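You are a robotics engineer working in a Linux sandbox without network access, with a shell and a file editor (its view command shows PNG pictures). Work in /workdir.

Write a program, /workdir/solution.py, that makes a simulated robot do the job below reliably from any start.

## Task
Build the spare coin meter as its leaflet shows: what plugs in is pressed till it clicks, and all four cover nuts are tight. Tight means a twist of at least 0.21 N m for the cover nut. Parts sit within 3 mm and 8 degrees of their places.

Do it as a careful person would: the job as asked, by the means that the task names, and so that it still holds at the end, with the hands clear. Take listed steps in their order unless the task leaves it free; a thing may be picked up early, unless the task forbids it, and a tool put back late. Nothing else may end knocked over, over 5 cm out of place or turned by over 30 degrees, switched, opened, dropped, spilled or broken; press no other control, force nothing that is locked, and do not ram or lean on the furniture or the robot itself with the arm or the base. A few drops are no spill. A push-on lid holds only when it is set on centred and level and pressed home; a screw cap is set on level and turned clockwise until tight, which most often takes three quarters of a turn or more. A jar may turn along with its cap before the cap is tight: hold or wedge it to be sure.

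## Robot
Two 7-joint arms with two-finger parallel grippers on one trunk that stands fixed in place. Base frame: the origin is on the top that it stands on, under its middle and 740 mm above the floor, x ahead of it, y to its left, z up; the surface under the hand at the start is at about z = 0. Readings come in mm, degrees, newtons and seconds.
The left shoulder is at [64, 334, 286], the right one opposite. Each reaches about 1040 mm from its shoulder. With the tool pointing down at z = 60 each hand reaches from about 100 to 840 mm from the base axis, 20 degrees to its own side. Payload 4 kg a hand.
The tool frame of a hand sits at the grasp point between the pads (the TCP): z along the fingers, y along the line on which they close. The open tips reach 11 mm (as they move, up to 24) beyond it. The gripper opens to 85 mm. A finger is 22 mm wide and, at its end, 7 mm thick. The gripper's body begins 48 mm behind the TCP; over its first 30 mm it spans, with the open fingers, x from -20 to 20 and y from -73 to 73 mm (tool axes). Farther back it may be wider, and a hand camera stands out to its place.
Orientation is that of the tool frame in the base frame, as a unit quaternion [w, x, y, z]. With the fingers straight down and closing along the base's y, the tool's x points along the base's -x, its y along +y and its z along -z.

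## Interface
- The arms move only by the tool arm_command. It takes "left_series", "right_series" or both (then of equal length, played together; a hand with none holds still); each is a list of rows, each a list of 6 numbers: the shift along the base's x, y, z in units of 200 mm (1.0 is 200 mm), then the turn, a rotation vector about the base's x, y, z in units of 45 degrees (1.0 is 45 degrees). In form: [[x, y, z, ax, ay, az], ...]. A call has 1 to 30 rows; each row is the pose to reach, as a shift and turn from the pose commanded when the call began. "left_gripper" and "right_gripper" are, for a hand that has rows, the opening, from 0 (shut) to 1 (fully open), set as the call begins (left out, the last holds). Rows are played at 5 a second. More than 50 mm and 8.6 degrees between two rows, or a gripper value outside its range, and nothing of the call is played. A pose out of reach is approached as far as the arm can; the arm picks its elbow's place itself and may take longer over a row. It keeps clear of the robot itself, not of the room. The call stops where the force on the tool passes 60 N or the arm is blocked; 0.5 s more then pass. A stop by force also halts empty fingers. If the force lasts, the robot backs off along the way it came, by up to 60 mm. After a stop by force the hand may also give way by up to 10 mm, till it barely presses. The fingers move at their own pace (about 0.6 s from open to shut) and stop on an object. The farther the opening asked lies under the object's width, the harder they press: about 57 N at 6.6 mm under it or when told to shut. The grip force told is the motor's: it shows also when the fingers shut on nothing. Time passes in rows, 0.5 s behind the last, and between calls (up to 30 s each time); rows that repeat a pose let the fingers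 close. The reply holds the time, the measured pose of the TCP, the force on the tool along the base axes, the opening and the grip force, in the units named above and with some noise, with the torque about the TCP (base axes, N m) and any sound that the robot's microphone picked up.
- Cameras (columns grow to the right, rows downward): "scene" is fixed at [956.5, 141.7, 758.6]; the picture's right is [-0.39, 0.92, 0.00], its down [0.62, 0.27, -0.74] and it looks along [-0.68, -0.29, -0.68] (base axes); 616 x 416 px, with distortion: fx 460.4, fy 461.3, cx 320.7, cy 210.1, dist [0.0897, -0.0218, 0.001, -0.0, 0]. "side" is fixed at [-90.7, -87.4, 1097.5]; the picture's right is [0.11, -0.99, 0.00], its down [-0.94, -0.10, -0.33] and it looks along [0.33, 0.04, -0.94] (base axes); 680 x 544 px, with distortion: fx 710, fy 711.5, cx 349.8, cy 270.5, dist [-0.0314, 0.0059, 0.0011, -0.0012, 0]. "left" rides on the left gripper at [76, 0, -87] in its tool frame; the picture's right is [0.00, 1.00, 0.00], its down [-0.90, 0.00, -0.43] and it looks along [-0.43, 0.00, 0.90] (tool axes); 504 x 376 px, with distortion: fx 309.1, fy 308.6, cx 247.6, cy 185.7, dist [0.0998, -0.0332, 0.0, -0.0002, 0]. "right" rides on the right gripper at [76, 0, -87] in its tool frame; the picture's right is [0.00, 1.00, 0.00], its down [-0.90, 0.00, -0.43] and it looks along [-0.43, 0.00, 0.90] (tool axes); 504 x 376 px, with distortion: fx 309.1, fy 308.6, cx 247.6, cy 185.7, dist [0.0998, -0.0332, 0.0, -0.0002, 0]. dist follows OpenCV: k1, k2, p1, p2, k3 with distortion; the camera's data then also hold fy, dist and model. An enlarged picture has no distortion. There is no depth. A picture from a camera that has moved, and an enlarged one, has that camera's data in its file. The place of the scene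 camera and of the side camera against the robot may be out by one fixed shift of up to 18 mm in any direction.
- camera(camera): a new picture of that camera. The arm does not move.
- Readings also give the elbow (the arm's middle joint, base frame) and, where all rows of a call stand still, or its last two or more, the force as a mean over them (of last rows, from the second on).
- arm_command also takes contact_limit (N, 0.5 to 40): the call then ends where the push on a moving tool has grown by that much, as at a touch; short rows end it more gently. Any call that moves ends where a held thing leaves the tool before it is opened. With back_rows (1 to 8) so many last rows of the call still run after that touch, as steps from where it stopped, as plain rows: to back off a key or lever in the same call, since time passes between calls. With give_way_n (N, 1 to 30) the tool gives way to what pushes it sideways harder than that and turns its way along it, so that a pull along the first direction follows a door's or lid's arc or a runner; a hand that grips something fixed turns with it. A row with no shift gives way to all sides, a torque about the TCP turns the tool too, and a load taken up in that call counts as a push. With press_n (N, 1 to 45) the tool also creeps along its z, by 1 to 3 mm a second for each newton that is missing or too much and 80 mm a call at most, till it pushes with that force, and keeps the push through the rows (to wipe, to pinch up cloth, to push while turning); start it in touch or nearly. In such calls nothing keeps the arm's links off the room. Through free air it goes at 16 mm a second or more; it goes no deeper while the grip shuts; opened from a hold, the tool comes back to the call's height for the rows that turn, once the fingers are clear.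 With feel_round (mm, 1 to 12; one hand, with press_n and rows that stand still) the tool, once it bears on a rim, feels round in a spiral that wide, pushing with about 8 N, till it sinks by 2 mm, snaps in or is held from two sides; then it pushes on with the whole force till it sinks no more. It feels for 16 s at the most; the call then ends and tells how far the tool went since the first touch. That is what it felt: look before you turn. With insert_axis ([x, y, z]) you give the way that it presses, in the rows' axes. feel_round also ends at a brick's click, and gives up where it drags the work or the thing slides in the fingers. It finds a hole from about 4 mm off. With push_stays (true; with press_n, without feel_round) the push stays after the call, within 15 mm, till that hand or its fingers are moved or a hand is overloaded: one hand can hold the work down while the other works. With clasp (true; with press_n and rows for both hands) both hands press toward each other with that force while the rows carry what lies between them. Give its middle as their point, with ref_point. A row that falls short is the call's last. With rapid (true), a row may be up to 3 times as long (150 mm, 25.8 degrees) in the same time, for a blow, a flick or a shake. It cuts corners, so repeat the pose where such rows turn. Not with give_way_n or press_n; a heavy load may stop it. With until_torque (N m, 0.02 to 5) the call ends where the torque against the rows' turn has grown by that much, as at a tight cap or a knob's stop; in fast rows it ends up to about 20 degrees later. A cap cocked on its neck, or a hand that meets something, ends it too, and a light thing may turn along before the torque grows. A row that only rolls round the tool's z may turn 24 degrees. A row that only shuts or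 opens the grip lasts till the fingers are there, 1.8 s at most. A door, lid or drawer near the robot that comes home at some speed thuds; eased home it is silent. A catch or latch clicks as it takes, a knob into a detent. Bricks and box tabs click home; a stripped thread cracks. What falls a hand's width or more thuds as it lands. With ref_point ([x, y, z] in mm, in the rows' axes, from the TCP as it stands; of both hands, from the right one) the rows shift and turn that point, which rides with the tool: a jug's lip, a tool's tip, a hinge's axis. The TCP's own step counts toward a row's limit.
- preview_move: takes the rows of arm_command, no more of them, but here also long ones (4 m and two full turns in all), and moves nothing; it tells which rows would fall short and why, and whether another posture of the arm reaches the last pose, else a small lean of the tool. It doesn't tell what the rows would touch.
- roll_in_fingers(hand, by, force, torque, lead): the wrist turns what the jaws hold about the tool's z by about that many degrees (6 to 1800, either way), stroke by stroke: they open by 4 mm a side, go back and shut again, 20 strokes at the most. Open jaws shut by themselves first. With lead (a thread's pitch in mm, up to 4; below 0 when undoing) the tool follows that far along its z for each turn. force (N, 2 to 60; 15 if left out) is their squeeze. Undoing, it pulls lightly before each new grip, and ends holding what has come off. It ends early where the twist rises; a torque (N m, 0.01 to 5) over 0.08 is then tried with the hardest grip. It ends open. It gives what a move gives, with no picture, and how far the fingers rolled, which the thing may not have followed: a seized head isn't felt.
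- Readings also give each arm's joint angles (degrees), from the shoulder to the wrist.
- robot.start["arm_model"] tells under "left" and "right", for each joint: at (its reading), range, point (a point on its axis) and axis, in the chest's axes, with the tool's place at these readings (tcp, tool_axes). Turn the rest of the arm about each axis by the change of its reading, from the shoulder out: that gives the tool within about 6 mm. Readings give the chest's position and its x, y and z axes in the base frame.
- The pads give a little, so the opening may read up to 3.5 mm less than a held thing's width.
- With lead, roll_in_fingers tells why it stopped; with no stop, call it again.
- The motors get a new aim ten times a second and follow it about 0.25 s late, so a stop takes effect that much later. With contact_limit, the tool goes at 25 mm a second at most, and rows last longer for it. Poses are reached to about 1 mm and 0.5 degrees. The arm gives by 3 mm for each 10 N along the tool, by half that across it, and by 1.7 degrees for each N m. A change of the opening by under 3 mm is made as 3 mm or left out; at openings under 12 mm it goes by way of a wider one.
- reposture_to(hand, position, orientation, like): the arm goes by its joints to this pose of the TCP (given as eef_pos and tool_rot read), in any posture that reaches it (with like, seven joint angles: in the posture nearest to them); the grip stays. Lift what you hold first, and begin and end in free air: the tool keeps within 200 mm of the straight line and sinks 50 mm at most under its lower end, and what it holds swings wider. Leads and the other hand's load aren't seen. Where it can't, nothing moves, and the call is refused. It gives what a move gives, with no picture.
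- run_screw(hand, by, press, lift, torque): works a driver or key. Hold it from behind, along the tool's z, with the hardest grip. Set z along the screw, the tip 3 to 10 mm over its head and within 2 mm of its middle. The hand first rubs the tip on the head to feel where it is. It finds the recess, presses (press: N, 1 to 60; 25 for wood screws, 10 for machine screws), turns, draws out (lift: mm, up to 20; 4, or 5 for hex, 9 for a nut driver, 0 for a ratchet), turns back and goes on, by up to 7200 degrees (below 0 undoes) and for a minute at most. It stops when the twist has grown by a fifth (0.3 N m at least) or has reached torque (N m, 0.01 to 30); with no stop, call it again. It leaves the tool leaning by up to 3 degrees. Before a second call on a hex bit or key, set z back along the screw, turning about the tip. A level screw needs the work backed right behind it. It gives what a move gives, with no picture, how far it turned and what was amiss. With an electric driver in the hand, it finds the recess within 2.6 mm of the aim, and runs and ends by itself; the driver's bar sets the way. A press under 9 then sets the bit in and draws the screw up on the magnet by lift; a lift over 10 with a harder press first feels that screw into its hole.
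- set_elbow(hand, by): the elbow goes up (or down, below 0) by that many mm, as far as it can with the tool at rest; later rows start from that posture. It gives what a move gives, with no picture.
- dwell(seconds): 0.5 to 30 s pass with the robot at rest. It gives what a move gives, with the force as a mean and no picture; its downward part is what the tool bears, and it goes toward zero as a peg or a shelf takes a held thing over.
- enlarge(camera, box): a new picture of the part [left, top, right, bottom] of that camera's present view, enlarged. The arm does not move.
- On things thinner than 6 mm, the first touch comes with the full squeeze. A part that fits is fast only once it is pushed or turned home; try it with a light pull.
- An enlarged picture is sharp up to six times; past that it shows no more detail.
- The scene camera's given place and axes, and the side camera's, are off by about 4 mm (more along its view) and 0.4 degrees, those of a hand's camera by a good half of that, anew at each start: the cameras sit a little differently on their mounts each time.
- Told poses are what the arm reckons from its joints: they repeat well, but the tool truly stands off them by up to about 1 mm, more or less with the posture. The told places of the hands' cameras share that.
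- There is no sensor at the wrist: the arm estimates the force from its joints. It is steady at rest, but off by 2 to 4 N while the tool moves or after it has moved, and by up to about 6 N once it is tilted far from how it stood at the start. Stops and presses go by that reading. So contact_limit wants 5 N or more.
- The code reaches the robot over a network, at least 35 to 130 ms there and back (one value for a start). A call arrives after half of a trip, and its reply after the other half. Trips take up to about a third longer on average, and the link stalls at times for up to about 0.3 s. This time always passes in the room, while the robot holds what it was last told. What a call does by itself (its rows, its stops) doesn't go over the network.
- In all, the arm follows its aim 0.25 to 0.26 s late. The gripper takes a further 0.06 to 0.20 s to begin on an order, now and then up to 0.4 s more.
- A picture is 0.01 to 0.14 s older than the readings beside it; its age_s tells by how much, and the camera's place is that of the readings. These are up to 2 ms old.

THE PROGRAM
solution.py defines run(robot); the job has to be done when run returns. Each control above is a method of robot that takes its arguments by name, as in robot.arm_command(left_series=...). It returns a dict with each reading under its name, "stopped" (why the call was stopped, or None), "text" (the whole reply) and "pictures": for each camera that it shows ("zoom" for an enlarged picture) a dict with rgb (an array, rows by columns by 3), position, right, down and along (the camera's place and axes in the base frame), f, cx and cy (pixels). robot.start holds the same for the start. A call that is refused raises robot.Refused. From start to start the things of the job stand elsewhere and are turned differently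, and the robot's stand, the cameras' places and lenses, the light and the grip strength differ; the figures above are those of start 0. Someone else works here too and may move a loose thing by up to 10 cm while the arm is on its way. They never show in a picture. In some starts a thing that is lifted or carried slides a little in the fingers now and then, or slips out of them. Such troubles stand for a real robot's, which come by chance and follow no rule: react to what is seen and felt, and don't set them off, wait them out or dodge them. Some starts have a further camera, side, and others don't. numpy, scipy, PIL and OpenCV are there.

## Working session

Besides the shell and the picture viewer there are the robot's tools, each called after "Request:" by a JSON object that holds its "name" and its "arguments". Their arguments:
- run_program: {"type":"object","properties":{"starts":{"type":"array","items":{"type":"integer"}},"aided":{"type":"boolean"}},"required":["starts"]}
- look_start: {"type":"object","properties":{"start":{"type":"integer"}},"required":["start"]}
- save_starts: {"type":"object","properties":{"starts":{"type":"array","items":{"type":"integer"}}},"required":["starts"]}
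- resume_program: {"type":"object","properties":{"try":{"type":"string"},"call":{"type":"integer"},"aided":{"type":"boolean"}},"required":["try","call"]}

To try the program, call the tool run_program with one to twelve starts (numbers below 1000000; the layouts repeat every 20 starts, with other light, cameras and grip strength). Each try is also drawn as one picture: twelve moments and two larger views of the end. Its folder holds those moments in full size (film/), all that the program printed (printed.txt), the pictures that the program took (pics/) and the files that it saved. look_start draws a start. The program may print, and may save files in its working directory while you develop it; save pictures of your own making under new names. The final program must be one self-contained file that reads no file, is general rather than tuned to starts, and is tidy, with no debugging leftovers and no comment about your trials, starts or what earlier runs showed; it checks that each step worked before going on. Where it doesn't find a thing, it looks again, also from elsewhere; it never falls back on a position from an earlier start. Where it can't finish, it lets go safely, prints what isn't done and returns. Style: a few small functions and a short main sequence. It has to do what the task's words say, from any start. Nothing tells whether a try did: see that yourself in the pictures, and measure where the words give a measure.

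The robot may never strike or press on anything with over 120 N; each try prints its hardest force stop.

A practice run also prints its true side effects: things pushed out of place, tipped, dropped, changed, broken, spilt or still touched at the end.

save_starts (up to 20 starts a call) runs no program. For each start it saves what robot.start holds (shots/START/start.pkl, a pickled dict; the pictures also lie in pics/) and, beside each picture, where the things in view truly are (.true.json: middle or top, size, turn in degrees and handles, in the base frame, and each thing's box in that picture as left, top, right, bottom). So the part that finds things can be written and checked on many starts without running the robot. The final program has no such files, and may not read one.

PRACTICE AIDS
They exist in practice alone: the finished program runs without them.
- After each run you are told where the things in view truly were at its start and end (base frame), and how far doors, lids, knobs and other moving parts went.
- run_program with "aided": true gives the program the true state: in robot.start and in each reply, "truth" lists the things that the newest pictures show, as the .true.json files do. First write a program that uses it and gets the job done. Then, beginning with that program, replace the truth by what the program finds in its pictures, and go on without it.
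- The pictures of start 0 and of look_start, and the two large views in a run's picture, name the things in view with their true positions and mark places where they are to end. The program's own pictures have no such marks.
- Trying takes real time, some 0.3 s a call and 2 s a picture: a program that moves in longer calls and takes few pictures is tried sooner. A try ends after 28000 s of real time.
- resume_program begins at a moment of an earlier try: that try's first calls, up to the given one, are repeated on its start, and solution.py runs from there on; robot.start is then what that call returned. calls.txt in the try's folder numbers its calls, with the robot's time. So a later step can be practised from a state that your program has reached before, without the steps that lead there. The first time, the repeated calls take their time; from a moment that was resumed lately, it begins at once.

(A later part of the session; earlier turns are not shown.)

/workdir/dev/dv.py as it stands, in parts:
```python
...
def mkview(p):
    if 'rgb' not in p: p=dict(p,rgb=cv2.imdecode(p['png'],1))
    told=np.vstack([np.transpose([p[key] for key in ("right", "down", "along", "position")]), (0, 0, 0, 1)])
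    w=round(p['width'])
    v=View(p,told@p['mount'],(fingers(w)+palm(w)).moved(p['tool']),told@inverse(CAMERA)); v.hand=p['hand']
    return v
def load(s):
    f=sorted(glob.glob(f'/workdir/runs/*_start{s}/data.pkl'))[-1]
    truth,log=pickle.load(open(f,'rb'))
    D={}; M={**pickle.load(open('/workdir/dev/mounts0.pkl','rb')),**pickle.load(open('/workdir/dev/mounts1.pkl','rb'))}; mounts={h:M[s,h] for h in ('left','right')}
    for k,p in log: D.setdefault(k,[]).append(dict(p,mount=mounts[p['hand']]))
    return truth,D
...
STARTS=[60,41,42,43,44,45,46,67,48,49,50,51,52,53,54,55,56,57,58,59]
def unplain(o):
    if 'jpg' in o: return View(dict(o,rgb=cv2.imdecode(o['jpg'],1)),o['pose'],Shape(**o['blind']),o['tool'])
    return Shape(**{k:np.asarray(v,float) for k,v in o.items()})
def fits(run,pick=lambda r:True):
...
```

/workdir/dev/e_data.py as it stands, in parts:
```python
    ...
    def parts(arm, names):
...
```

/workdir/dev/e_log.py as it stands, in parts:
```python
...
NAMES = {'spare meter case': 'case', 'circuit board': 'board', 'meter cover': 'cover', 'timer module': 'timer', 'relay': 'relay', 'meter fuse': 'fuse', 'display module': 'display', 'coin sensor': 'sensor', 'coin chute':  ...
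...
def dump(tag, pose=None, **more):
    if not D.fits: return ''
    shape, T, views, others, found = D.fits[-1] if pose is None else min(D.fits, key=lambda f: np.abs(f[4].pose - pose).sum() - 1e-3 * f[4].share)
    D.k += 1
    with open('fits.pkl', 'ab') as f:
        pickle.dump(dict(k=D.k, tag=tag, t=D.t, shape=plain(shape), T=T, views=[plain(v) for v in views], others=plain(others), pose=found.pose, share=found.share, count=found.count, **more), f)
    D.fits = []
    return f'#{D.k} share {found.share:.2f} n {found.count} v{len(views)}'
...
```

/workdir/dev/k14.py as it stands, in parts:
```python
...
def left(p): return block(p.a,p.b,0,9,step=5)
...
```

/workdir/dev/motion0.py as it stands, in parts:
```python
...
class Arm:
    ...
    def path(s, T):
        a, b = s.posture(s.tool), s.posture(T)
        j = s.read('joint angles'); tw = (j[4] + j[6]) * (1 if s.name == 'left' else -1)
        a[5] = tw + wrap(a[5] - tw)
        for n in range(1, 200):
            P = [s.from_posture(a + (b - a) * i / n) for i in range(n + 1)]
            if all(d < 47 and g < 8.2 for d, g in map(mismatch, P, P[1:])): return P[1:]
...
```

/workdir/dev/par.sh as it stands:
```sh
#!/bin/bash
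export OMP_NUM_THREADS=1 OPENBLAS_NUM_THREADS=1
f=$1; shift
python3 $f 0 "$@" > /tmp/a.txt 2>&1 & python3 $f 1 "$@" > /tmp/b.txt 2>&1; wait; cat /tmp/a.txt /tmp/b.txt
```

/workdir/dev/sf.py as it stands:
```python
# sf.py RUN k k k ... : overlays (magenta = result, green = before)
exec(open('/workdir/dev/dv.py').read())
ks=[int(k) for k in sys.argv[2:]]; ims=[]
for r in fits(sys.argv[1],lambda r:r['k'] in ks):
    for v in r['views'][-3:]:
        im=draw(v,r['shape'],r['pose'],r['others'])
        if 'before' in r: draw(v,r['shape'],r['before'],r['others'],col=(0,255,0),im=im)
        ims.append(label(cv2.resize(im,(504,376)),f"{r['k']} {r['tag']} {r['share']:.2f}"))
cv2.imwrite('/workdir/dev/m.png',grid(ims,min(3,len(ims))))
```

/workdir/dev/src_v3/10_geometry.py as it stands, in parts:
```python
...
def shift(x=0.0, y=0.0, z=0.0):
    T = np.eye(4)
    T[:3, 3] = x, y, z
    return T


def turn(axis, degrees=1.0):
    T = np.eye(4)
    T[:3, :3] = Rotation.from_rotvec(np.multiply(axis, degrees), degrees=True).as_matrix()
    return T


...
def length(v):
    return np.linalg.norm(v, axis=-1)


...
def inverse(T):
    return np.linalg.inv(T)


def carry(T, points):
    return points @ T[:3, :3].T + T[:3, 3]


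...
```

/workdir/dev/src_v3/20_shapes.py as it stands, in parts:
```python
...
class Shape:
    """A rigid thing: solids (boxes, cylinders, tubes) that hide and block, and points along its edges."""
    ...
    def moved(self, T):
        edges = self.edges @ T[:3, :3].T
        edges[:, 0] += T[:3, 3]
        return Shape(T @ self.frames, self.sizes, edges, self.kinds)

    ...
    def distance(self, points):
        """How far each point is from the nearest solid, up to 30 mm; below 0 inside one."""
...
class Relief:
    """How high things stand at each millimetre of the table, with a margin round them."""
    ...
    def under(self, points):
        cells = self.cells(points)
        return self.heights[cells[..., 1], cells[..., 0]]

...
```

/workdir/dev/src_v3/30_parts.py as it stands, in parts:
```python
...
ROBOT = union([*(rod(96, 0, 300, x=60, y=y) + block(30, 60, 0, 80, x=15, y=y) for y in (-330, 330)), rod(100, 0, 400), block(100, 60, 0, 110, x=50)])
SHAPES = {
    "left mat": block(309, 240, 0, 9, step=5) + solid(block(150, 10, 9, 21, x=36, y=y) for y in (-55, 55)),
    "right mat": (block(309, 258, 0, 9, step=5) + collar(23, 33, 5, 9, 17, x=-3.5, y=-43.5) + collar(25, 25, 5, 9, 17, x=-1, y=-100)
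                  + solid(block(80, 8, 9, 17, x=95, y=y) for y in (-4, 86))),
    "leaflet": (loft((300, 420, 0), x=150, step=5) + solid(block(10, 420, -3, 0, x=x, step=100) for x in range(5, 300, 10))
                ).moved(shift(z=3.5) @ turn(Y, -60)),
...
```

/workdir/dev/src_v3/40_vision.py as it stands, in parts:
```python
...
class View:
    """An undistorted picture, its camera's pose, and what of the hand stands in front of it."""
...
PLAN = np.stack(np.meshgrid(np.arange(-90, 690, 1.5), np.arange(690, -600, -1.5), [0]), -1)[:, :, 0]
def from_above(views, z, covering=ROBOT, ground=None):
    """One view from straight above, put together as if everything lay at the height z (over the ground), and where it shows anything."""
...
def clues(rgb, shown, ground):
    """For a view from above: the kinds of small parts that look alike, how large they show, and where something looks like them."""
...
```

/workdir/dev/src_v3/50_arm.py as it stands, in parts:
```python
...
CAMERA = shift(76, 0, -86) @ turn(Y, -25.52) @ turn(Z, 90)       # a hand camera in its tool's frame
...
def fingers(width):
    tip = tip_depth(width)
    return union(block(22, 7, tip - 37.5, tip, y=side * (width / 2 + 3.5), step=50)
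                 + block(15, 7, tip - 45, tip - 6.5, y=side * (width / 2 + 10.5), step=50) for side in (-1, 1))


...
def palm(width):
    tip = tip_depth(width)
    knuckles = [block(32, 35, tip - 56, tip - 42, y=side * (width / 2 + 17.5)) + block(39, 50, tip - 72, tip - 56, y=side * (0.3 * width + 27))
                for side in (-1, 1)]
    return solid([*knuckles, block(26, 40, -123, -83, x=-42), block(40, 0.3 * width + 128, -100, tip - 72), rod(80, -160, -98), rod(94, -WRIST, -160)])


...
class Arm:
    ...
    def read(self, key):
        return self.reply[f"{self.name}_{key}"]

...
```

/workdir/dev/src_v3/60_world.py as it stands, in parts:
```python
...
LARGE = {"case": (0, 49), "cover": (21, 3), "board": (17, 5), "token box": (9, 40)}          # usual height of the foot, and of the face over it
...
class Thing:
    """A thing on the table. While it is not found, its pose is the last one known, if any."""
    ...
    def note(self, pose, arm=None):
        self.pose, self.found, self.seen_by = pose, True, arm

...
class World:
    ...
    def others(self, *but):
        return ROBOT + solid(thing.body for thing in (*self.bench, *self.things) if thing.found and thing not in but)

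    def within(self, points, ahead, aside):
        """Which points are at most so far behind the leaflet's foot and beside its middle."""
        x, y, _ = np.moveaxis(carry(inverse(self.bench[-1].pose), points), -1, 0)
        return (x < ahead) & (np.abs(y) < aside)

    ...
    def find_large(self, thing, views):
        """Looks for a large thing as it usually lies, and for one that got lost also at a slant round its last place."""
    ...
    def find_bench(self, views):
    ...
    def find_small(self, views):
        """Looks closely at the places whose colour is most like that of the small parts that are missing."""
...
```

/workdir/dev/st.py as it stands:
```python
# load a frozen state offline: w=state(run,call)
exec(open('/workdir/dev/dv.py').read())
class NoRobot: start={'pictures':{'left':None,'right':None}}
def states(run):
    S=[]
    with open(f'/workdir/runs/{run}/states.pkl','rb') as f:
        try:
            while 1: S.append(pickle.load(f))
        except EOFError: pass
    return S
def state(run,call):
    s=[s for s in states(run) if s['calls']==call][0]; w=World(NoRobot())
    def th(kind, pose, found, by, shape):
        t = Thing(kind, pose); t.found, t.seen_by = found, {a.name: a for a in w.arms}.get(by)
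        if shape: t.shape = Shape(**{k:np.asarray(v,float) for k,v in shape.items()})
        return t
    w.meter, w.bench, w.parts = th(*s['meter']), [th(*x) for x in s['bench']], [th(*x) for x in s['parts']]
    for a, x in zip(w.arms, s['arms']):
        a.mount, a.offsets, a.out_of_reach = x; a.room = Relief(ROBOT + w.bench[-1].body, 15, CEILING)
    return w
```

View /workdir/dev/m.png

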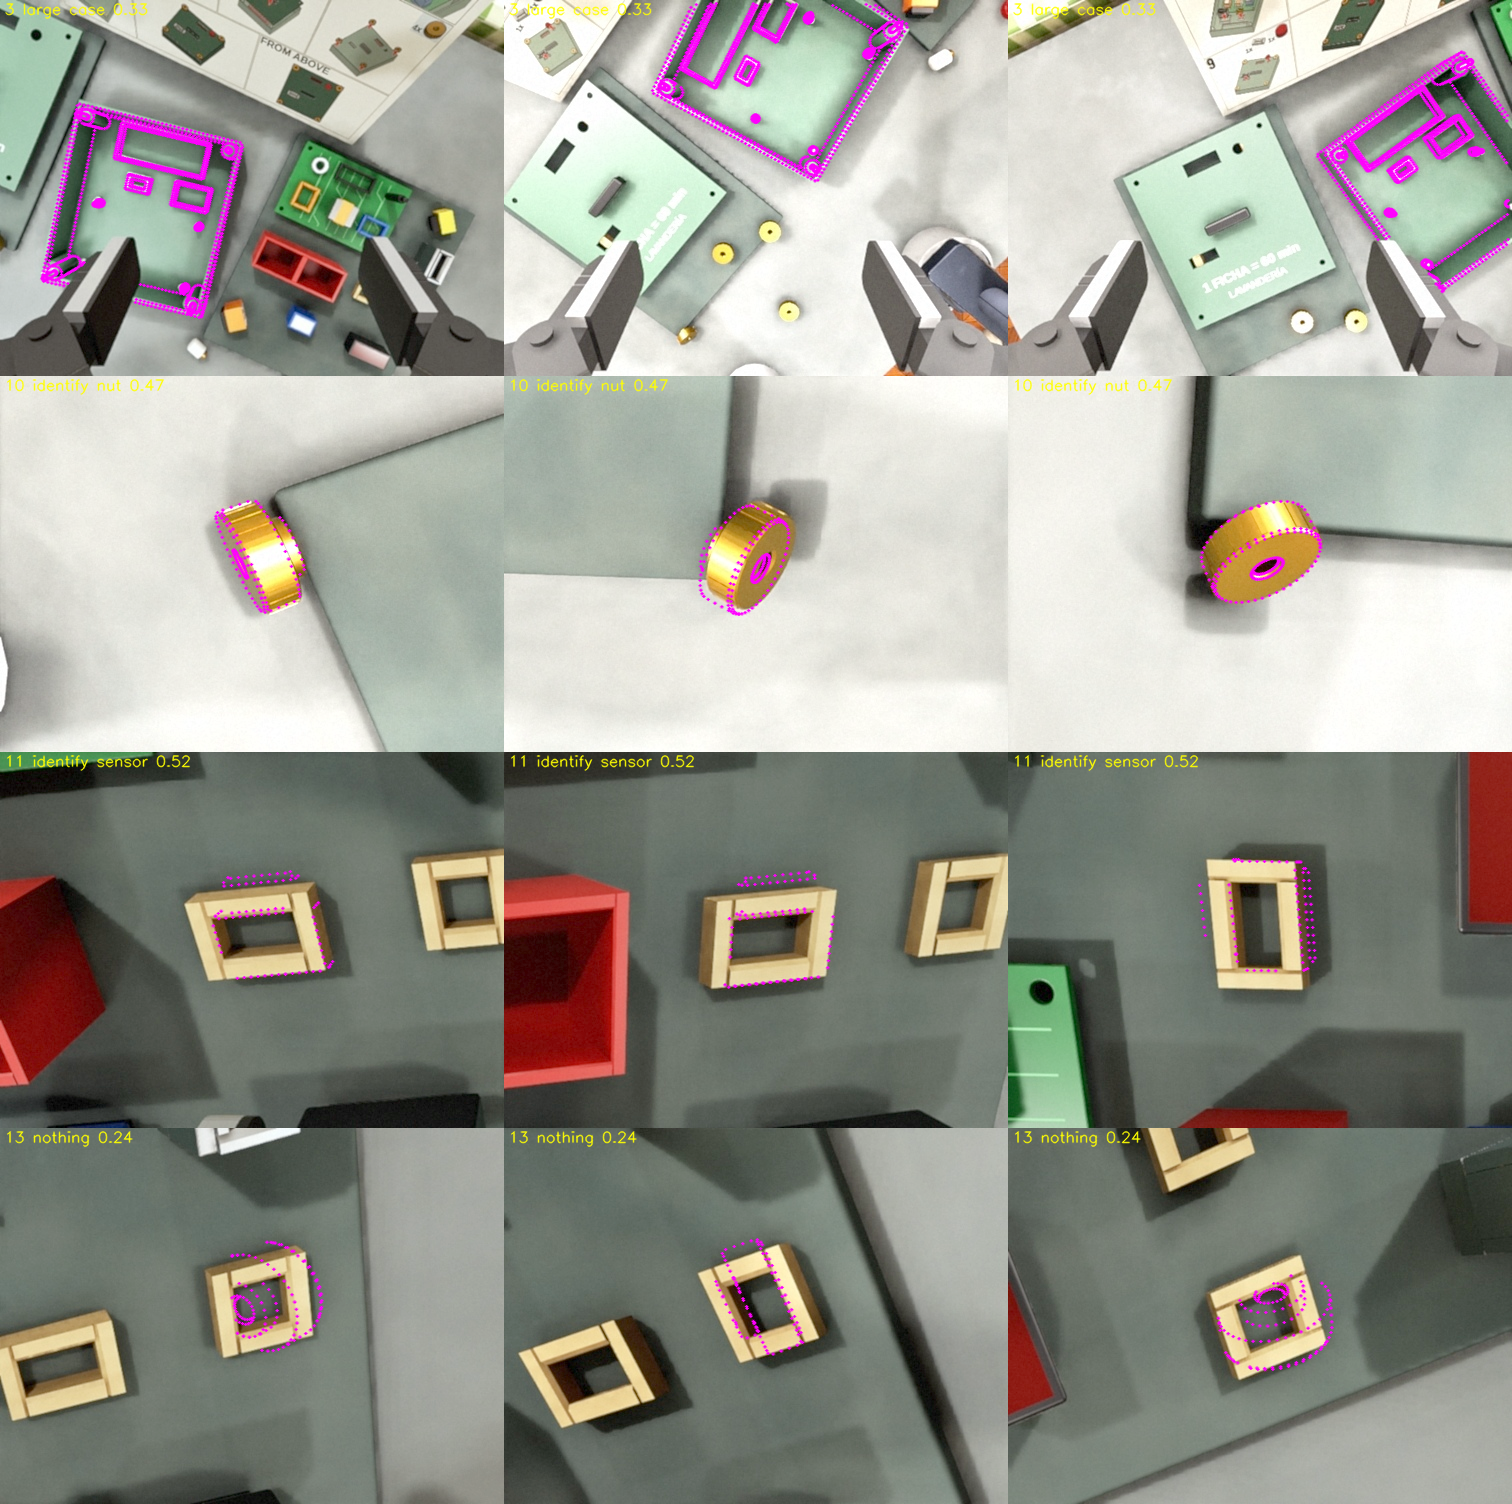

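```bash
cd /workdir && grep -a "calibrate" runs/03[0-3]*/printed.txt | cut -c1-150; cat > /tmp/t.py <<'EOF'
exec(open('/workdir/dev/dv.py').read())
for run in ['030_start102','030_start113','032_start100','032_start103','033_start105','033_start106','033_start108','033_start109']:
    out=[]
    for r in fits(run,lambda r:r['tag'].split()[0] in('identify','examine') and r['tag'].split(' ',1)[1] not in LARGE):
        o=r['others']; k=r['tag'].split(' ',1)[1]
        fr,sz=o.frames.copy(),o.sizes.copy()
        mat=(sz[:,0]>150)&(sz[:,2]<5)&(sz[:,1]>115)
        fr[mat,2,3]-=15; sz[mat,2]+=15
        p=carry(r['pose'],SHAPES[k].edges[:,0])
        d=np.minimum(Shape(fr,sz).distance(p),p[:,2]).min()
        out.append((d,r['k'],k,r['share'],r['count']))
    out.sort()
    print(run,len(out),' | '.join(f'{d:.1f} #{k} {n} {s:.2f}' for d,k,n,s,c in out[:7 if '109' not in run else 30]))
EOF
python3 /tmp/t.py; python3 dev/sf.py 033_start109 1 2 12
```

```text
runs/030_start102/printed.txt:[    15 c9 r16] calibrate right [-2.3  2.6  0. ] #1 share 0.90 n 312 v2
runs/030_start102/printed.txt:[    44 c45 r47] calibrate left [1.4 0.9 0.4] #2 share 0.87 n 312 v2
runs/030_start113/printed.txt:[    16 c9 r17] calibrate right [-1.4 -1.7 -0.5] #1 share 0.91 n 312 v2
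runs/030_start113/printed.txt:[    45 c45 r47] calibrate left [1.1 2.8 0.5] #2 share 0.90 n 312 v2
runs/032_start100/printed.txt:[    16 c9 r20] calibrate right [0.1 0.1 0.6] #1 share 0.84 n 312 v2
runs/032_start100/printed.txt:[    46 c45 r59] calibrate left [0.1 0.2 2. ] #2 share 0.92 n 312 v2
runs/032_start103/printed.txt:[    16 c9 r20] calibrate right [-0.8 -0.3 -4.8] #1 share 0.91 n 312 v2
runs/032_start103/printed.txt:[    49 c45 r60] calibrate left [-0.1 -0.8  2.2] #2 share 0.87 n 312 v2
runs/033_start105/printed.txt:[    16 c9 r14] calibrate right [ 0.7 -1.4  0.3] #1 share 0.88 n 312 v2
runs/033_start105/printed.txt:[    48 c45 r43] calibrate left [-1.9  2.9 -0.3] #2 share 0.93 n 312 v2
runs/033_start106/printed.txt:[    16 c9 r14] calibrate right [-0.1  2.1 -1. ] #1 share 0.91 n 312 v2
runs/033_start106/printed.txt:[    46 c45 r41] calibrate left [-1.8  0.2  9. ] #2 share 0.87 n 312 v2
runs/033_start108/printed.txt:[    16 c9 r13] calibrate right [-1.1  1.   0.7] #1 share 0.90 n 312 v2
runs/033_start108/printed.txt:[    45 c45 r39] calibrate left [-2.   0.4  7.5] #2 share 0.91 n 312 v2
runs/033_start109/printed.txt:[    16 c9 r14] calibrate right [-0.6 -0.8 -0.8] #1 share 0.86 n 312 v2
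runs/033_start109/printed.txt:[    45 c45 r39] calibrate left [-0.3 -2.1 -0.3] #2 share 0.84 n 312 v2
030_start102 53 -6.7 #41 relay 0.03 | -3.0 #44 relay 0.71 | -2.1 #103 sensor 0.60 | -2.1 #8 cap 0.77 | -2.0 #76 display 0.73 | -1.8 #7 timer 0.65 | -1.7 #73 display 0.66
030_start113 46 -2.4 #16 display 0.72 | -2.2 #8 cap 0.69 | -2.1 #80 cap 0.61 | -2.1 #88 sensor 0.56 | -2.0 #64 cap 0.67 | -2.0 #76 sensor 0.58 | -1.9 #48 fuse 0.81
032_start100 27 -2.1 #42 display 0.58 | -2.0 #54 fuse 0.59 | -1.9 #60 sensor 0.56 | -1.8 #14 sensor 0.57 | -1.8 #128 cap 0.58 | -1.7 #13 relay 0.64 | -1.5 #7 timer 0.59
032_start103 26 -3.2 #8 cap 0.64 | -2.5 #17 mouthpiece 0.56 | -2.4 #19 fuse 0.73 | -2.4 #13 sensor 0.64 | -2.4 #16 display 0.62 | -2.1 #7 timer 0.65 | -2.0 #39 display 0.76
033_start105 35 -5.6 #135 mouthpiece 0.49 | -4.3 #63 sensor 0.57 | -4.0 #8 cap 0.51 | -4.0 #144 cap 0.64 | -3.4 #106 nut 0.51 | -3.1 #42 relay 0.56 | -2.9 #50 display 0.71
033_start106 28 -2.5 #87 nut 0.62 | -2.4 #53 fuse 0.78 | -2.4 #14 sensor 0.69 | -2.3 #8 cap 0.69 | -2.1 #28 timer 0.64 | -2.1 #108 nut 0.69 | -1.9 #16 mouthpiece 0.69
033_start108 27 -2.1 #47 fuse 0.66 | -1.7 #85 nut 0.53 | -1.4 #13 relay 0.68 | -1.4 #41 display 0.65 | -1.3 #7 timer 0.55 | -1.2 #8 cap 0.75 | -1.2 #93 nut 0.62
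033_start109 76 -11.7 #130 sensor 0.43 | -11.1 #116 sensor 0.49 | -10.6 #143 sensor 0.53 | -10.6 #131 sensor 0.44 | -10.5 #115 sensor 0.38 | -10.5 #114 sensor 0.50 | -10.4 #128 sensor 0.44 | -10.3 #113 sensor 0.46 | -10.3 #93 sensor 0.38 | -10.2 #68 sensor 0.47 | -10.2 #107 sensor 0.48 | -10.1 #69 sensor 0.54 | -10.0 #83 sensor 0.40 | -10.0 #95 sensor 0.42 | -9.8 #11 sensor 0.52 | -9.8 #146 sensor 0.30 | -9.4 #97 sensor 0.43 | -9.3 #125 sensor 0.46 | -9.2 #70 sensor 0.36 | -8.9 #129 sensor 0.42 | -8.6 #73 sensor 0.36 | -7.4 #90 sensor 0.38 | -3.4 #122 nut 0.50 | -3.2 #103 nut 0.46 | -2.8 #10 nut 0.47 | -2.7 #8 cap 0.73 | -2.7 #225 cap 0.57 | -2.3 #135 cap 0.74 | -2.3 #198 nut 0.62 | -2.3 #78 cap 0.64
```

View /workdir/dev/m.png

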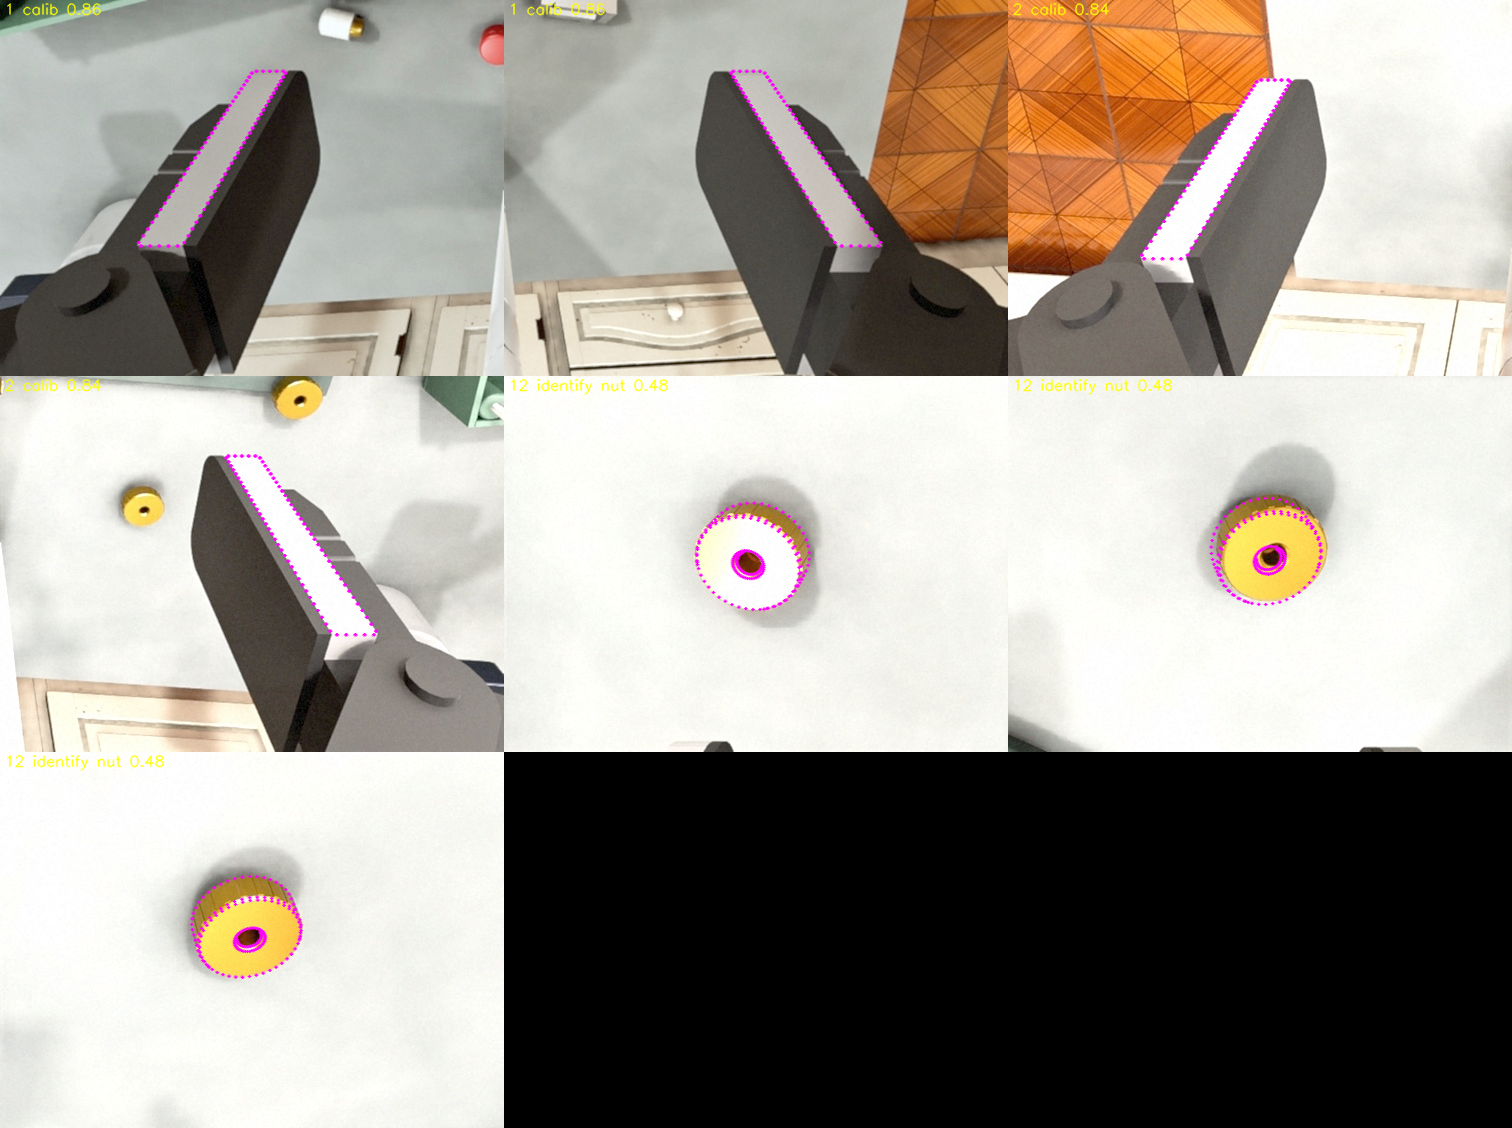

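```bash
cd /workdir && ls runs/033_start109/pics | head -50 | tr '\n' ' '; cat runs/033_start109/pics/$(ls runs/033_start109/pics | grep json | sed -n 8p); head -80 runs/033_start109/calls.txt | tr '\n' ';' | cut -c1-900; cat dev/p1.py
```

```text
000_left.json 000_left.png 000_right.json 000_right.png 000_scene.json 000_scene.png 000_side.json 000_side.png 010_zoom.json 010_zoom.png 011_zoom.json 011_zoom.png 016_zoom.json 016_zoom.png 020_zoom.json 020_zoom.png 025_zoom.json 025_zoom.png 029_zoom.json 029_zoom.png 034_zoom.json 034_zoom.png 038_zoom.json 038_zoom.png 043_zoom.json 043_zoom.png 051_zoom.json 051_zoom.png 052_zoom.json 052_zoom.png 057_zoom.json 057_zoom.png 061_zoom.json 061_zoom.png 066_zoom.json 066_zoom.png 070_zoom.json 070_zoom.png 075_zoom.json 075_zoom.png 079_zoom.json 079_zoom.png 084_zoom.json 084_zoom.png 093_zoom.json 093_zoom.png 098_zoom.json 098_zoom.png 1003_zoom.json 1003_zoom.png {"position": [313.3, -448.2, 430.3], "right": [-0.4232, -0.906, 0.0019], "down": [-0.8378, 0.3922, 0.3797], "along": [-0.3448, 0.1591, -0.9251], "f": 318.4, "cx": 247.8, "cy": 185.9, "age_s": 0.035}1 0.2 s preview_move;2 6.8 s arm_command;3 8.5 s arm_command;4 9.2 s arm_command;5 9.3 s preview_move;6 15.1 s arm_command;7 15.8 s arm_command;8 15.8 s enlarge;9 15.9 s enlarge;10 17.0 s preview_move;11 19.4 s arm_command;12 20.1 s arm_command;13 20.1 s enlarge;14 20.2 s preview_move;15 22.1 s arm_command;16 22.9 s arm_command;17 22.9 s enlarge;18 23.0 s preview_move;19 24.7 s arm_command;20 25.5 s arm_command;21 25.5 s enlarge;22 25.6 s preview_move;23 27.5 s arm_command;24 28.2 s arm_command;25 28.3 s enlarge;26 28.3 s preview_move;27 30.1 s arm_command;28 30.8 s arm_command;29 30.8 s enlarge;30 30.9 s preview_move;31 32.6 s arm_command;32 33.4 s arm_command;33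 33.5 s enlarge;34 33.5 s preview_move;35 35.7 s arm_command;36 36.4 s arm_command;37 36.5 s enlarge;38 36.5 s preview_move;39 41.3 s arm_command;40 42.0 s arm_command;41 42.1 s preview_move;42 44.4 s arm_command;43 45.2 s arm_c
# offline survey with stored views
exec(open('/workdir/dev/dv.py').read())
class R: start={'pictures':{'left':None,'right':None}}
res={}
for s in STARTS[int(sys.argv[1])::2]:
    t,D=load(s); t0=time.time()
    w=World(R()); V=[mkview(p) for p in D['survey']]
    w.sweep=lambda arm:[v for v in V if v.hand==arm.name]
    keys=[k for k in D if isinstance(k,tuple) and k[0] not in LARGE]; log=[]
    def cu(arm,target,size,others):
        k=min(keys,key=lambda k:length(np.array(k[1:3])-target[:2])); d=length(np.array(k[1:3])-target[:2])
        if d>22: log.append(f'false{target[:2].round()}'); return []
        if d>14: log.append(f'{k[0]} off {d:.0f}')
        V=[mkview(p) for p in D[k]]
        if len(V)<2: log.append(f'{k[0]} views {len(V)}')
        return V
    w.close_up=cu
    _l=locate; sh=[]
    def locate(kind,*a):
        f=_l(kind,*a); sh.append((f.share,kind)); return f
    w.survey(); locate=_l
    for th in w.things:
        if not th.found: log.append('MISSING '+th.kind); continue
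        x=min((x for x in t if NAMES[x['name']]==th.kind),key=lambda x:length(th.middle-x['centre']))
        e=length(th.middle-x['centre']); tl=angle(th.pose[:3,2],Z)
        if e>5 or abs(tl-x['tilt'])>6: log.append(f'BAD {th.kind} {e:.0f} {tl:.0f}/{x["tilt"]}')
    print(s%20,log,round(time.time()-t0),[f'{k[:3]}{v:.2f}' for v,k in sh if .34<v<.5],flush=True)
    res[s]=([(b.kind,b.pose) for b in w.bench],w.meter.pose,[(b.kind,b.pose,b.seen_by and b.seen_by.name) for b in w.parts if b.found],t)
pickle.dump(res,open(f'/workdir/dev/worldB{sys.argv[1]}.pkl','wb'))
```

```bash
cd /workdir && cat > dev/cl.py <<'EOF'
# dataset of draped composites with truth -> dev/comps.pkl
exec(open('/workdir/dev/st.py').read())
import json
W={**pickle.load(open('/workdir/dev/worldB0.pkl','rb')),**pickle.load(open('/workdir/dev/worldB1.pkl','rb'))}
TR={s%20:W[s][3] for s in W}
def run_views(run):
    w=state(run,states(run)[1]['calls']); V=[]
    for f in sorted(glob.glob(f'/workdir/runs/{run}/pics/*_zoom.json'),key=lambda f:int(f.split('/')[-1].split('_')[0])):
        p=json.load(open(f))
        if p['f']<400:
            p['rgb']=cv2.imread(f[:-4]+'png')[:,:,::-1].copy(); arm=w.arms[len(V)//7]
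            told=np.vstack([np.transpose([p[k] for k in ("right","down","along","position")]),(0,0,0,1)])@inverse(CAMERA)
            tool=shift(*np.median(arm.offsets,0))@told
            V.append(View(p,tool@CAMERA@arm.mount,(fingers(85)+palm(85)).moved(tool),tool))
            if len(V)==14: return V
def sets():
    for run in sorted(glob.glob('/workdir/runs/03[0-9]_start*')+glob.glob('/workdir/runs/04[0-9]_start*')):
        run=run.split('/')[-1]
        if run.startswith('031') or not os.path.exists(f'/workdir/runs/{run}/states.pkl') or states(run)[0]['calls']>0: continue
        yield run,int(run.split('start')[1])%20,lambda:run_views(run)
    for s in STARTS: yield str(s),s%20,lambda:[mkview(p) for p in load(s)[1]['survey']]
import os
if __name__=='__main__':
    out={}
    for i,(name,lay,get) in enumerate(sets()):
        if i%2!=int(sys.argv[1]): continue
        V=get(); w=World(NoRobot())
        for th in w.things:
            if th.kind in LARGE: w.find_large(th,V)
        w.find_bench(V)
        out[name]=(lay,[(b.kind,b.pose) for b in w.bench],[(t.kind,t.pose) for t in w.things if t.found],[dict(jpg=cv2.imencode('.png',v.rgb)[1],f=v.f,cx=v.centre[0],cy=v.centre[1],pose=v.pose,tool=v.tool,blind=dict(frames=v.blind.frames,sizes=v.blind.sizes)) for v in V])
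        print(name,flush=True)
    pickle.dump(out,open(f'/workdir/dev/surv{sys.argv[1]}.pkl','wb'))
EOF
time dev/par.sh dev/cl.py | tr '\n' ' '
```

```text
030_start102 032_start100 033_start105 033_start108 60 42 44 46 48 50 52 54 56 58 030_start113 032_start103 033_start106 033_start109 41 43 45 67 49 51 53 55 57 59 
real	3m5.750s
user	5m49.123s
sys	0m7.113s
```

```bash
cd /workdir && cat > dev/cl2.py <<'EOF'
# rank of true parts among the clue peaks
__name__='x'
exec(open('/workdir/dev/cl.py').read())
S={**pickle.load(open('/workdir/dev/surv0.pkl','rb')),**pickle.load(open('/workdir/dev/surv1.pkl','rb'))}
def setup(name):
    lay,bench,large,V=S[name]; w=World(NoRobot()); w.bench=[Thing(*b) for b in bench]
    for k,T in large: next(t for t in w.things if t.kind==k).note(T)
    return w,[unplain(v) for v in V],TR[lay]
def trial(name):
    w,V,t=setup(name); log=[]; left=[x for x in t if NAMES.get(x['name']) not in (None,*LARGE)]
    def identify(parts,place,least):
        near=[x for x in left if length((place-x['centre'])[:2])<20]
        for x in near:
            for p in parts:
                if p.kind==NAMES[x['name']]:
                    p.note(shift(*x['centre'])@turn(Z,x['yaw'])@shift(*-p.shape.middle)); left.remove(x); return True
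        log.append(parts[-1].kind[:3]+(f"={NAMES[near[0]['name']][:3]}" if near else str(place[:2].round().astype(int)).replace(' ',',')))
        return False
    w.identify=identify; w.find_small(V)
    return log,[p.kind for p in w.parts if not p.found]
if sys.argv[1] in '01':
    n=0
    for name in sorted(S)[int(sys.argv[1])::2]:
        log,miss=trial(name); n+=len(log); print(name,len(log),' '.join(log),'MISSING' if miss else '',*miss,flush=True)
    print('total',n)
EOF
time dev/par.sh dev/cl2.py
```

```text
030_start102 0  
032_start100 1 dis[460,-27] 
033_start105 0  
033_start108 0  
41 0  
43 1 rel[,358,-165] 
45 0  
48 0  
50 0  
52 4 chu[,420,-381] chu=fus chu[,327,-130] chu[,434,-393] 
54 0  
56 1 mou=fus 
58 0  
60 0  
total 7
030_start113 1 dis[,129,-108] 
032_start103 1 rel[,362,-165] 
033_start106 0  
033_start109 5 nut[,364,-363] nut[,364,-418] nut[,447,-276] nut[,388,-288] nut[,388,-270] MISSING sensor nut
42 0  
44 1 rel[,358,-362] 
46 0  
49 0  
51 0  
53 1 dis[,130,-105] 
55 0  
57 1 dis[,218,-459] 
59 1 dis[-33,-60] 
67 2 rel[,440,-315] rel[,358,-366] 
total 13
real	0m27.528s
user	0m50.864s
sys	0m2.668s
```

```bash
cd /workdir && cat > /tmp/t.py <<'EOF'
import sys; sys.argv=['x','x']
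exec(open('/workdir/dev/cl2.py').read())
ims=[]
for name in ('033_start109','67'):
    w,V,t=setup(name); relief=Relief(w.others(),0)
    plan,shown=from_above(V,10,ROBOT+w.bench[-1].body,relief); ground=relief.under(PLAN)
    c=clues(plan.rgb,shown,ground)
    sl=(slice(200,800),slice(80,440))
    ims+=[plan.rgb[sl][:,:,::-1],cv2.cvtColor(np.uint8(255*c[2][2][sl]),cv2.COLOR_GRAY2BGR)]
cv2.imwrite('dev/m.png',cv2.resize(np.hstack(ims),None,fx=1.3,fy=1.3))
EOF
python3 /tmp/t.py
```

```text
(no output)
```

View /workdir/dev/m.png

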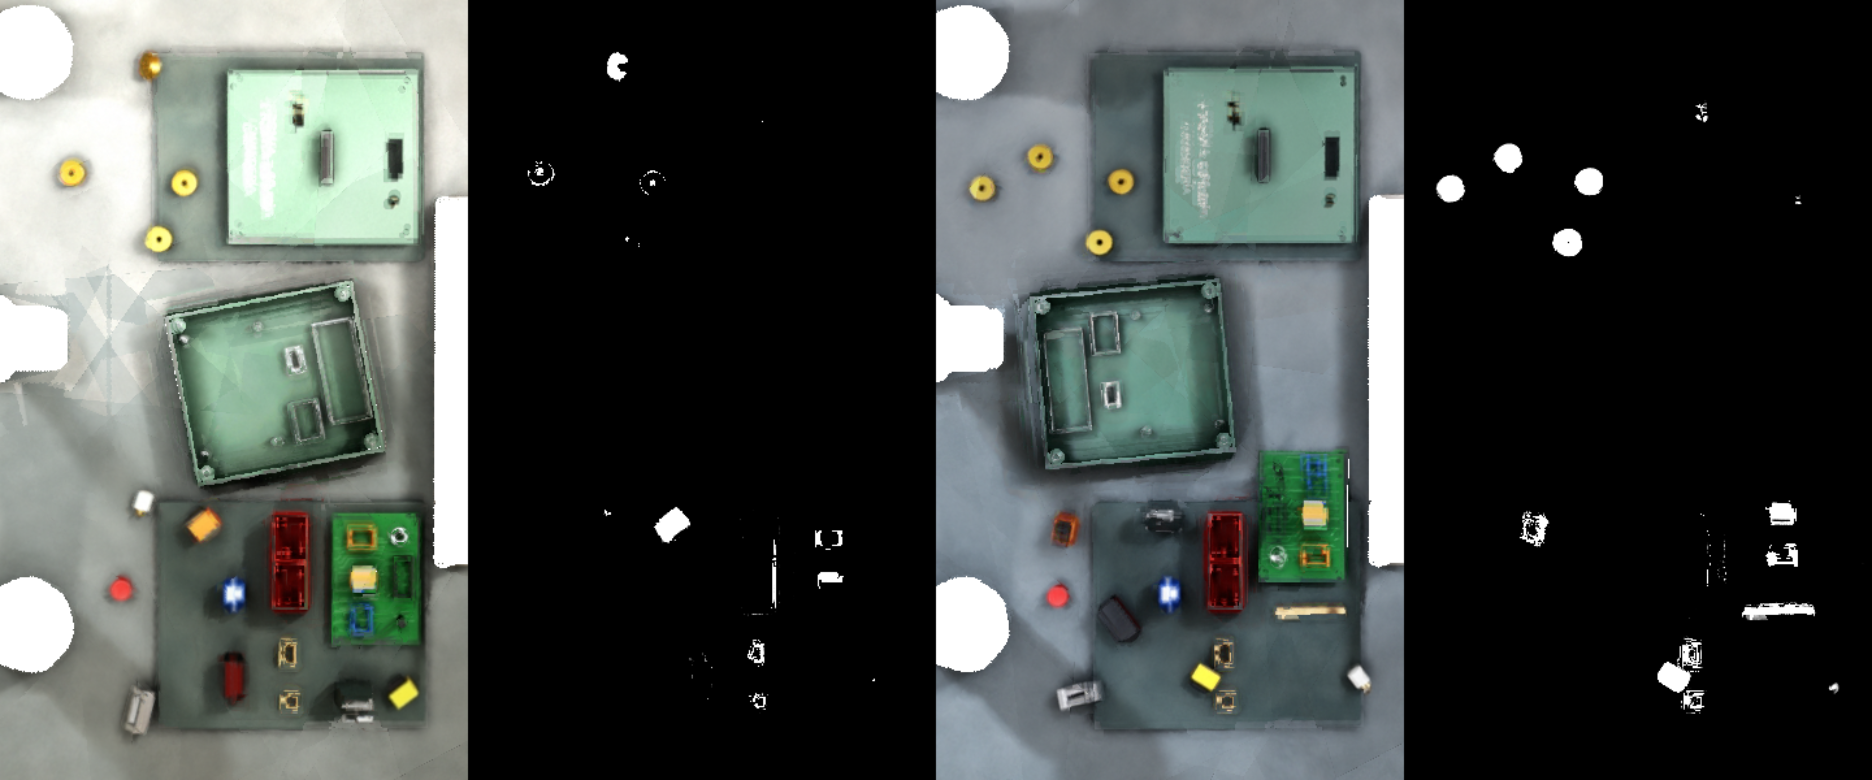

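```bash
cd /workdir && cat > /tmp/t.py <<'EOF'
import sys; sys.argv=['x','x']
exec(open('/workdir/dev/cl2.py').read())
C={}
for name in sorted(S):
    w,V,t=setup(name); relief=Relief(w.others(),0)
    plan,shown=from_above(V,10,ROBOT+w.bench[-1].body,relief); ground=relief.under(PLAN)
    C[name]=(plan.rgb,shown,ground,t,w.within(PLAN,0,400)&(PLAN[...,0]>50))
pickle.dump(C,open('/workdir/dev/comps.pkl','wb'))
EOF
python3 /tmp/t.py; cat > /tmp/t2.py <<'EOF'
exec(open('/workdir/dev/dv.py').read())
C=pickle.load(open('/workdir/dev/comps.pkl','rb'))
for name,(rgb,shown,ground,t,mid) in C.items():
    logs=np.log(rgb+np.float32(10)); a=np.median(logs[shown&(ground==0)],0); b=np.median(logs[shown&(ground==0)&mid],0)
    r,g,bl=(logs-b).transpose(2,0,1); light,redness,warmth=(r+g+bl)/3,r-g,(r+g)/2-bl
    line=f'{name[-8:]:8} ref {np.exp(a).round()-10} {np.exp(b).round()-10}'
    for k in ('sensor','nut','relay','cap','timer'):
        x=[x for x in t if NAMES.get(x['name'])==k][0]; m=length((PLAN-x['centre'])[...,:2])<9
        line+=f' {k[:3]} {np.median(redness[m]):5.2f} {np.median(warmth[m]):5.2f}'
    print(line)
EOF
python3 /tmp/t2.py
```

```text
start102 ref [150. 150. 150.] [141. 146. 146.] sen  0.04  0.96 nut  0.18  0.99 rel  0.34  0.98 cap  1.19  0.64 tim  0.03 -0.09
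start113 ref [141. 142. 142.] [126. 130. 131.] sen  0.05  1.09 nut  0.34  1.37 rel  0.32  0.88 cap  1.22  0.65 tim  0.01  0.00
start100 ref [140. 145. 154.] [122. 129. 135.] sen -0.01  1.03 nut  0.16  0.48 rel  0.29  0.94 cap  1.20  0.61 tim -0.55 -0.94
start103 ref [121. 122. 117.] [126. 130. 125.] sen  0.11  1.19 nut  0.21  1.14 rel  0.05  0.03 cap  1.19  0.64 tim -0.01 -0.09
start105 ref [138. 128. 122.] [129. 125. 120.] sen  0.01  0.86 nut  0.34  1.37 rel  0.45  1.14 cap  1.09  0.59 tim -0.56 -0.93
start106 ref [136. 134. 125.] [135. 139. 133.] sen  0.08  0.99 nut  0.08  0.81 rel  0.37  1.07 cap  1.20  0.66 tim -0.66 -0.86
start108 ref [147. 146. 143.] [154. 155. 151.] sen  0.01  0.89 nut  0.18  1.06 rel  0.39  1.09 cap  1.12  0.60 tim -0.08 -0.22
start109 ref [194. 153. 145.] [159. 164. 156.] sen  0.06  1.04 nut  0.13  1.00 rel  0.31  0.95 cap  1.08  0.58 tim -0.02 -0.09
41       ref [160. 156. 145.] [136. 140. 133.] sen  0.09  0.70 nut  0.09  0.91 rel  0.17  0.28 cap  1.30  0.72 tim  0.00 -0.08
42       ref [150. 149. 154.] [147. 151. 157.] sen  0.03  0.98 nut  0.16  0.98 rel  0.32  1.02 cap  1.09  0.59 tim -0.06 -0.21
43       ref [138. 131. 121.] [142. 139. 130.] sen  0.01  1.02 nut  0.16  1.09 rel  0.01 -0.02 cap  1.15  0.63 tim -0.16 -0.36
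44       ref [138. 142. 144.] [128. 141. 143.] sen  0.11  1.11 nut  0.41  1.42 rel  0.09  0.09 cap  1.25  0.67 tim  0.06  0.04
45       ref [148. 143. 143.] [141. 148. 147.] sen  0.03  0.83 nut  0.38  1.36 rel  0.38  1.09 cap  1.13  0.60 tim -0.59 -0.87
46       ref [147. 141. 136.] [143. 142. 139.] sen  0.04  0.97 nut  0.05  0.76 rel  0.35  1.02 cap  1.13  0.62 tim -0.66 -0.82
48       ref [153. 152. 145.] [156. 156. 147.] sen  0.01  0.86 nut  0.17  1.06 rel  0.34  1.13 cap  1.13  0.60 tim -0.09 -0.27
49       ref [151. 150. 150.] [143. 146. 147.] sen  0.07  1.08 nut  0.11  1.01 rel  0.31  1.02 cap  1.15  0.64 tim -0.01 -0.08
50       ref [140. 140. 130.] [134. 136. 127.] sen  0.12  1.05 nut  0.23  1.14 rel  0.50  1.26 cap  1.27  0.69 tim -0.62 -0.96
51       ref [132. 130. 125.] [128. 131. 126.] sen  0.11  1.03 nut  0.37  1.40 rel  0.41  1.10 cap  1.37  0.74 tim -0.47 -0.77
52       ref [157. 149. 142.] [143. 142. 136.] sen  0.02  1.13 nut  0.08  0.36 rel  0.45  1.17 cap  1.42  0.80 tim -0.39 -0.66
53       ref [132. 128. 131.] [117. 120. 123.] sen  0.08  1.13 nut  0.29  1.33 rel  0.37  0.96 cap  1.25  0.68 tim  0.01  0.00
54       ref [141. 152. 160.] [132. 147. 155.] sen  0.12  0.85 nut  0.27  1.22 rel  0.41  1.09 cap  1.21  0.65 tim -0.59 -0.85
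55       ref [152. 143. 144.] [138. 144. 145.] sen  0.04  0.92 nut  0.14  0.87 rel  0.32  0.96 cap  1.07  0.58 tim -0.62 -0.97
56       ref [145. 140. 134.] [137. 138. 131.] sen  0.04  1.06 nut  0.41  1.47 rel  0.44  1.21 cap  1.15  0.59 tim -0.63 -1.01
57       ref [146. 144. 149.] [140. 145. 151.] sen  0.03  1.02 nut  0.24  1.16 rel  0.34  0.94 cap  1.11  0.61 tim -0.65 -1.00
58       ref [155. 158. 157.] [151. 155. 155.] sen  0.07  0.80 nut  0.41  1.37 rel  0.30  0.94 cap  1.25  0.68 tim -0.73 -0.99
59       ref [137. 141. 137.] [130. 139. 137.] sen  0.07  0.99 nut  0.18  1.12 rel  0.47  1.16 cap  1.36  0.74 tim -0.01 -0.13
60       ref [142. 128. 119.] [127. 120. 112.] sen  0.07  1.12 nut  0.05  0.41 rel  0.39  1.06 cap  1.36  0.74 tim -0.47 -0.83
67       ref [130. 134. 141.] [119. 126. 132.] sen  0.06  1.09 nut  0.16  0.87 rel  0.22  0.20 cap  1.15  0.59 tim  0.02  0.01
```

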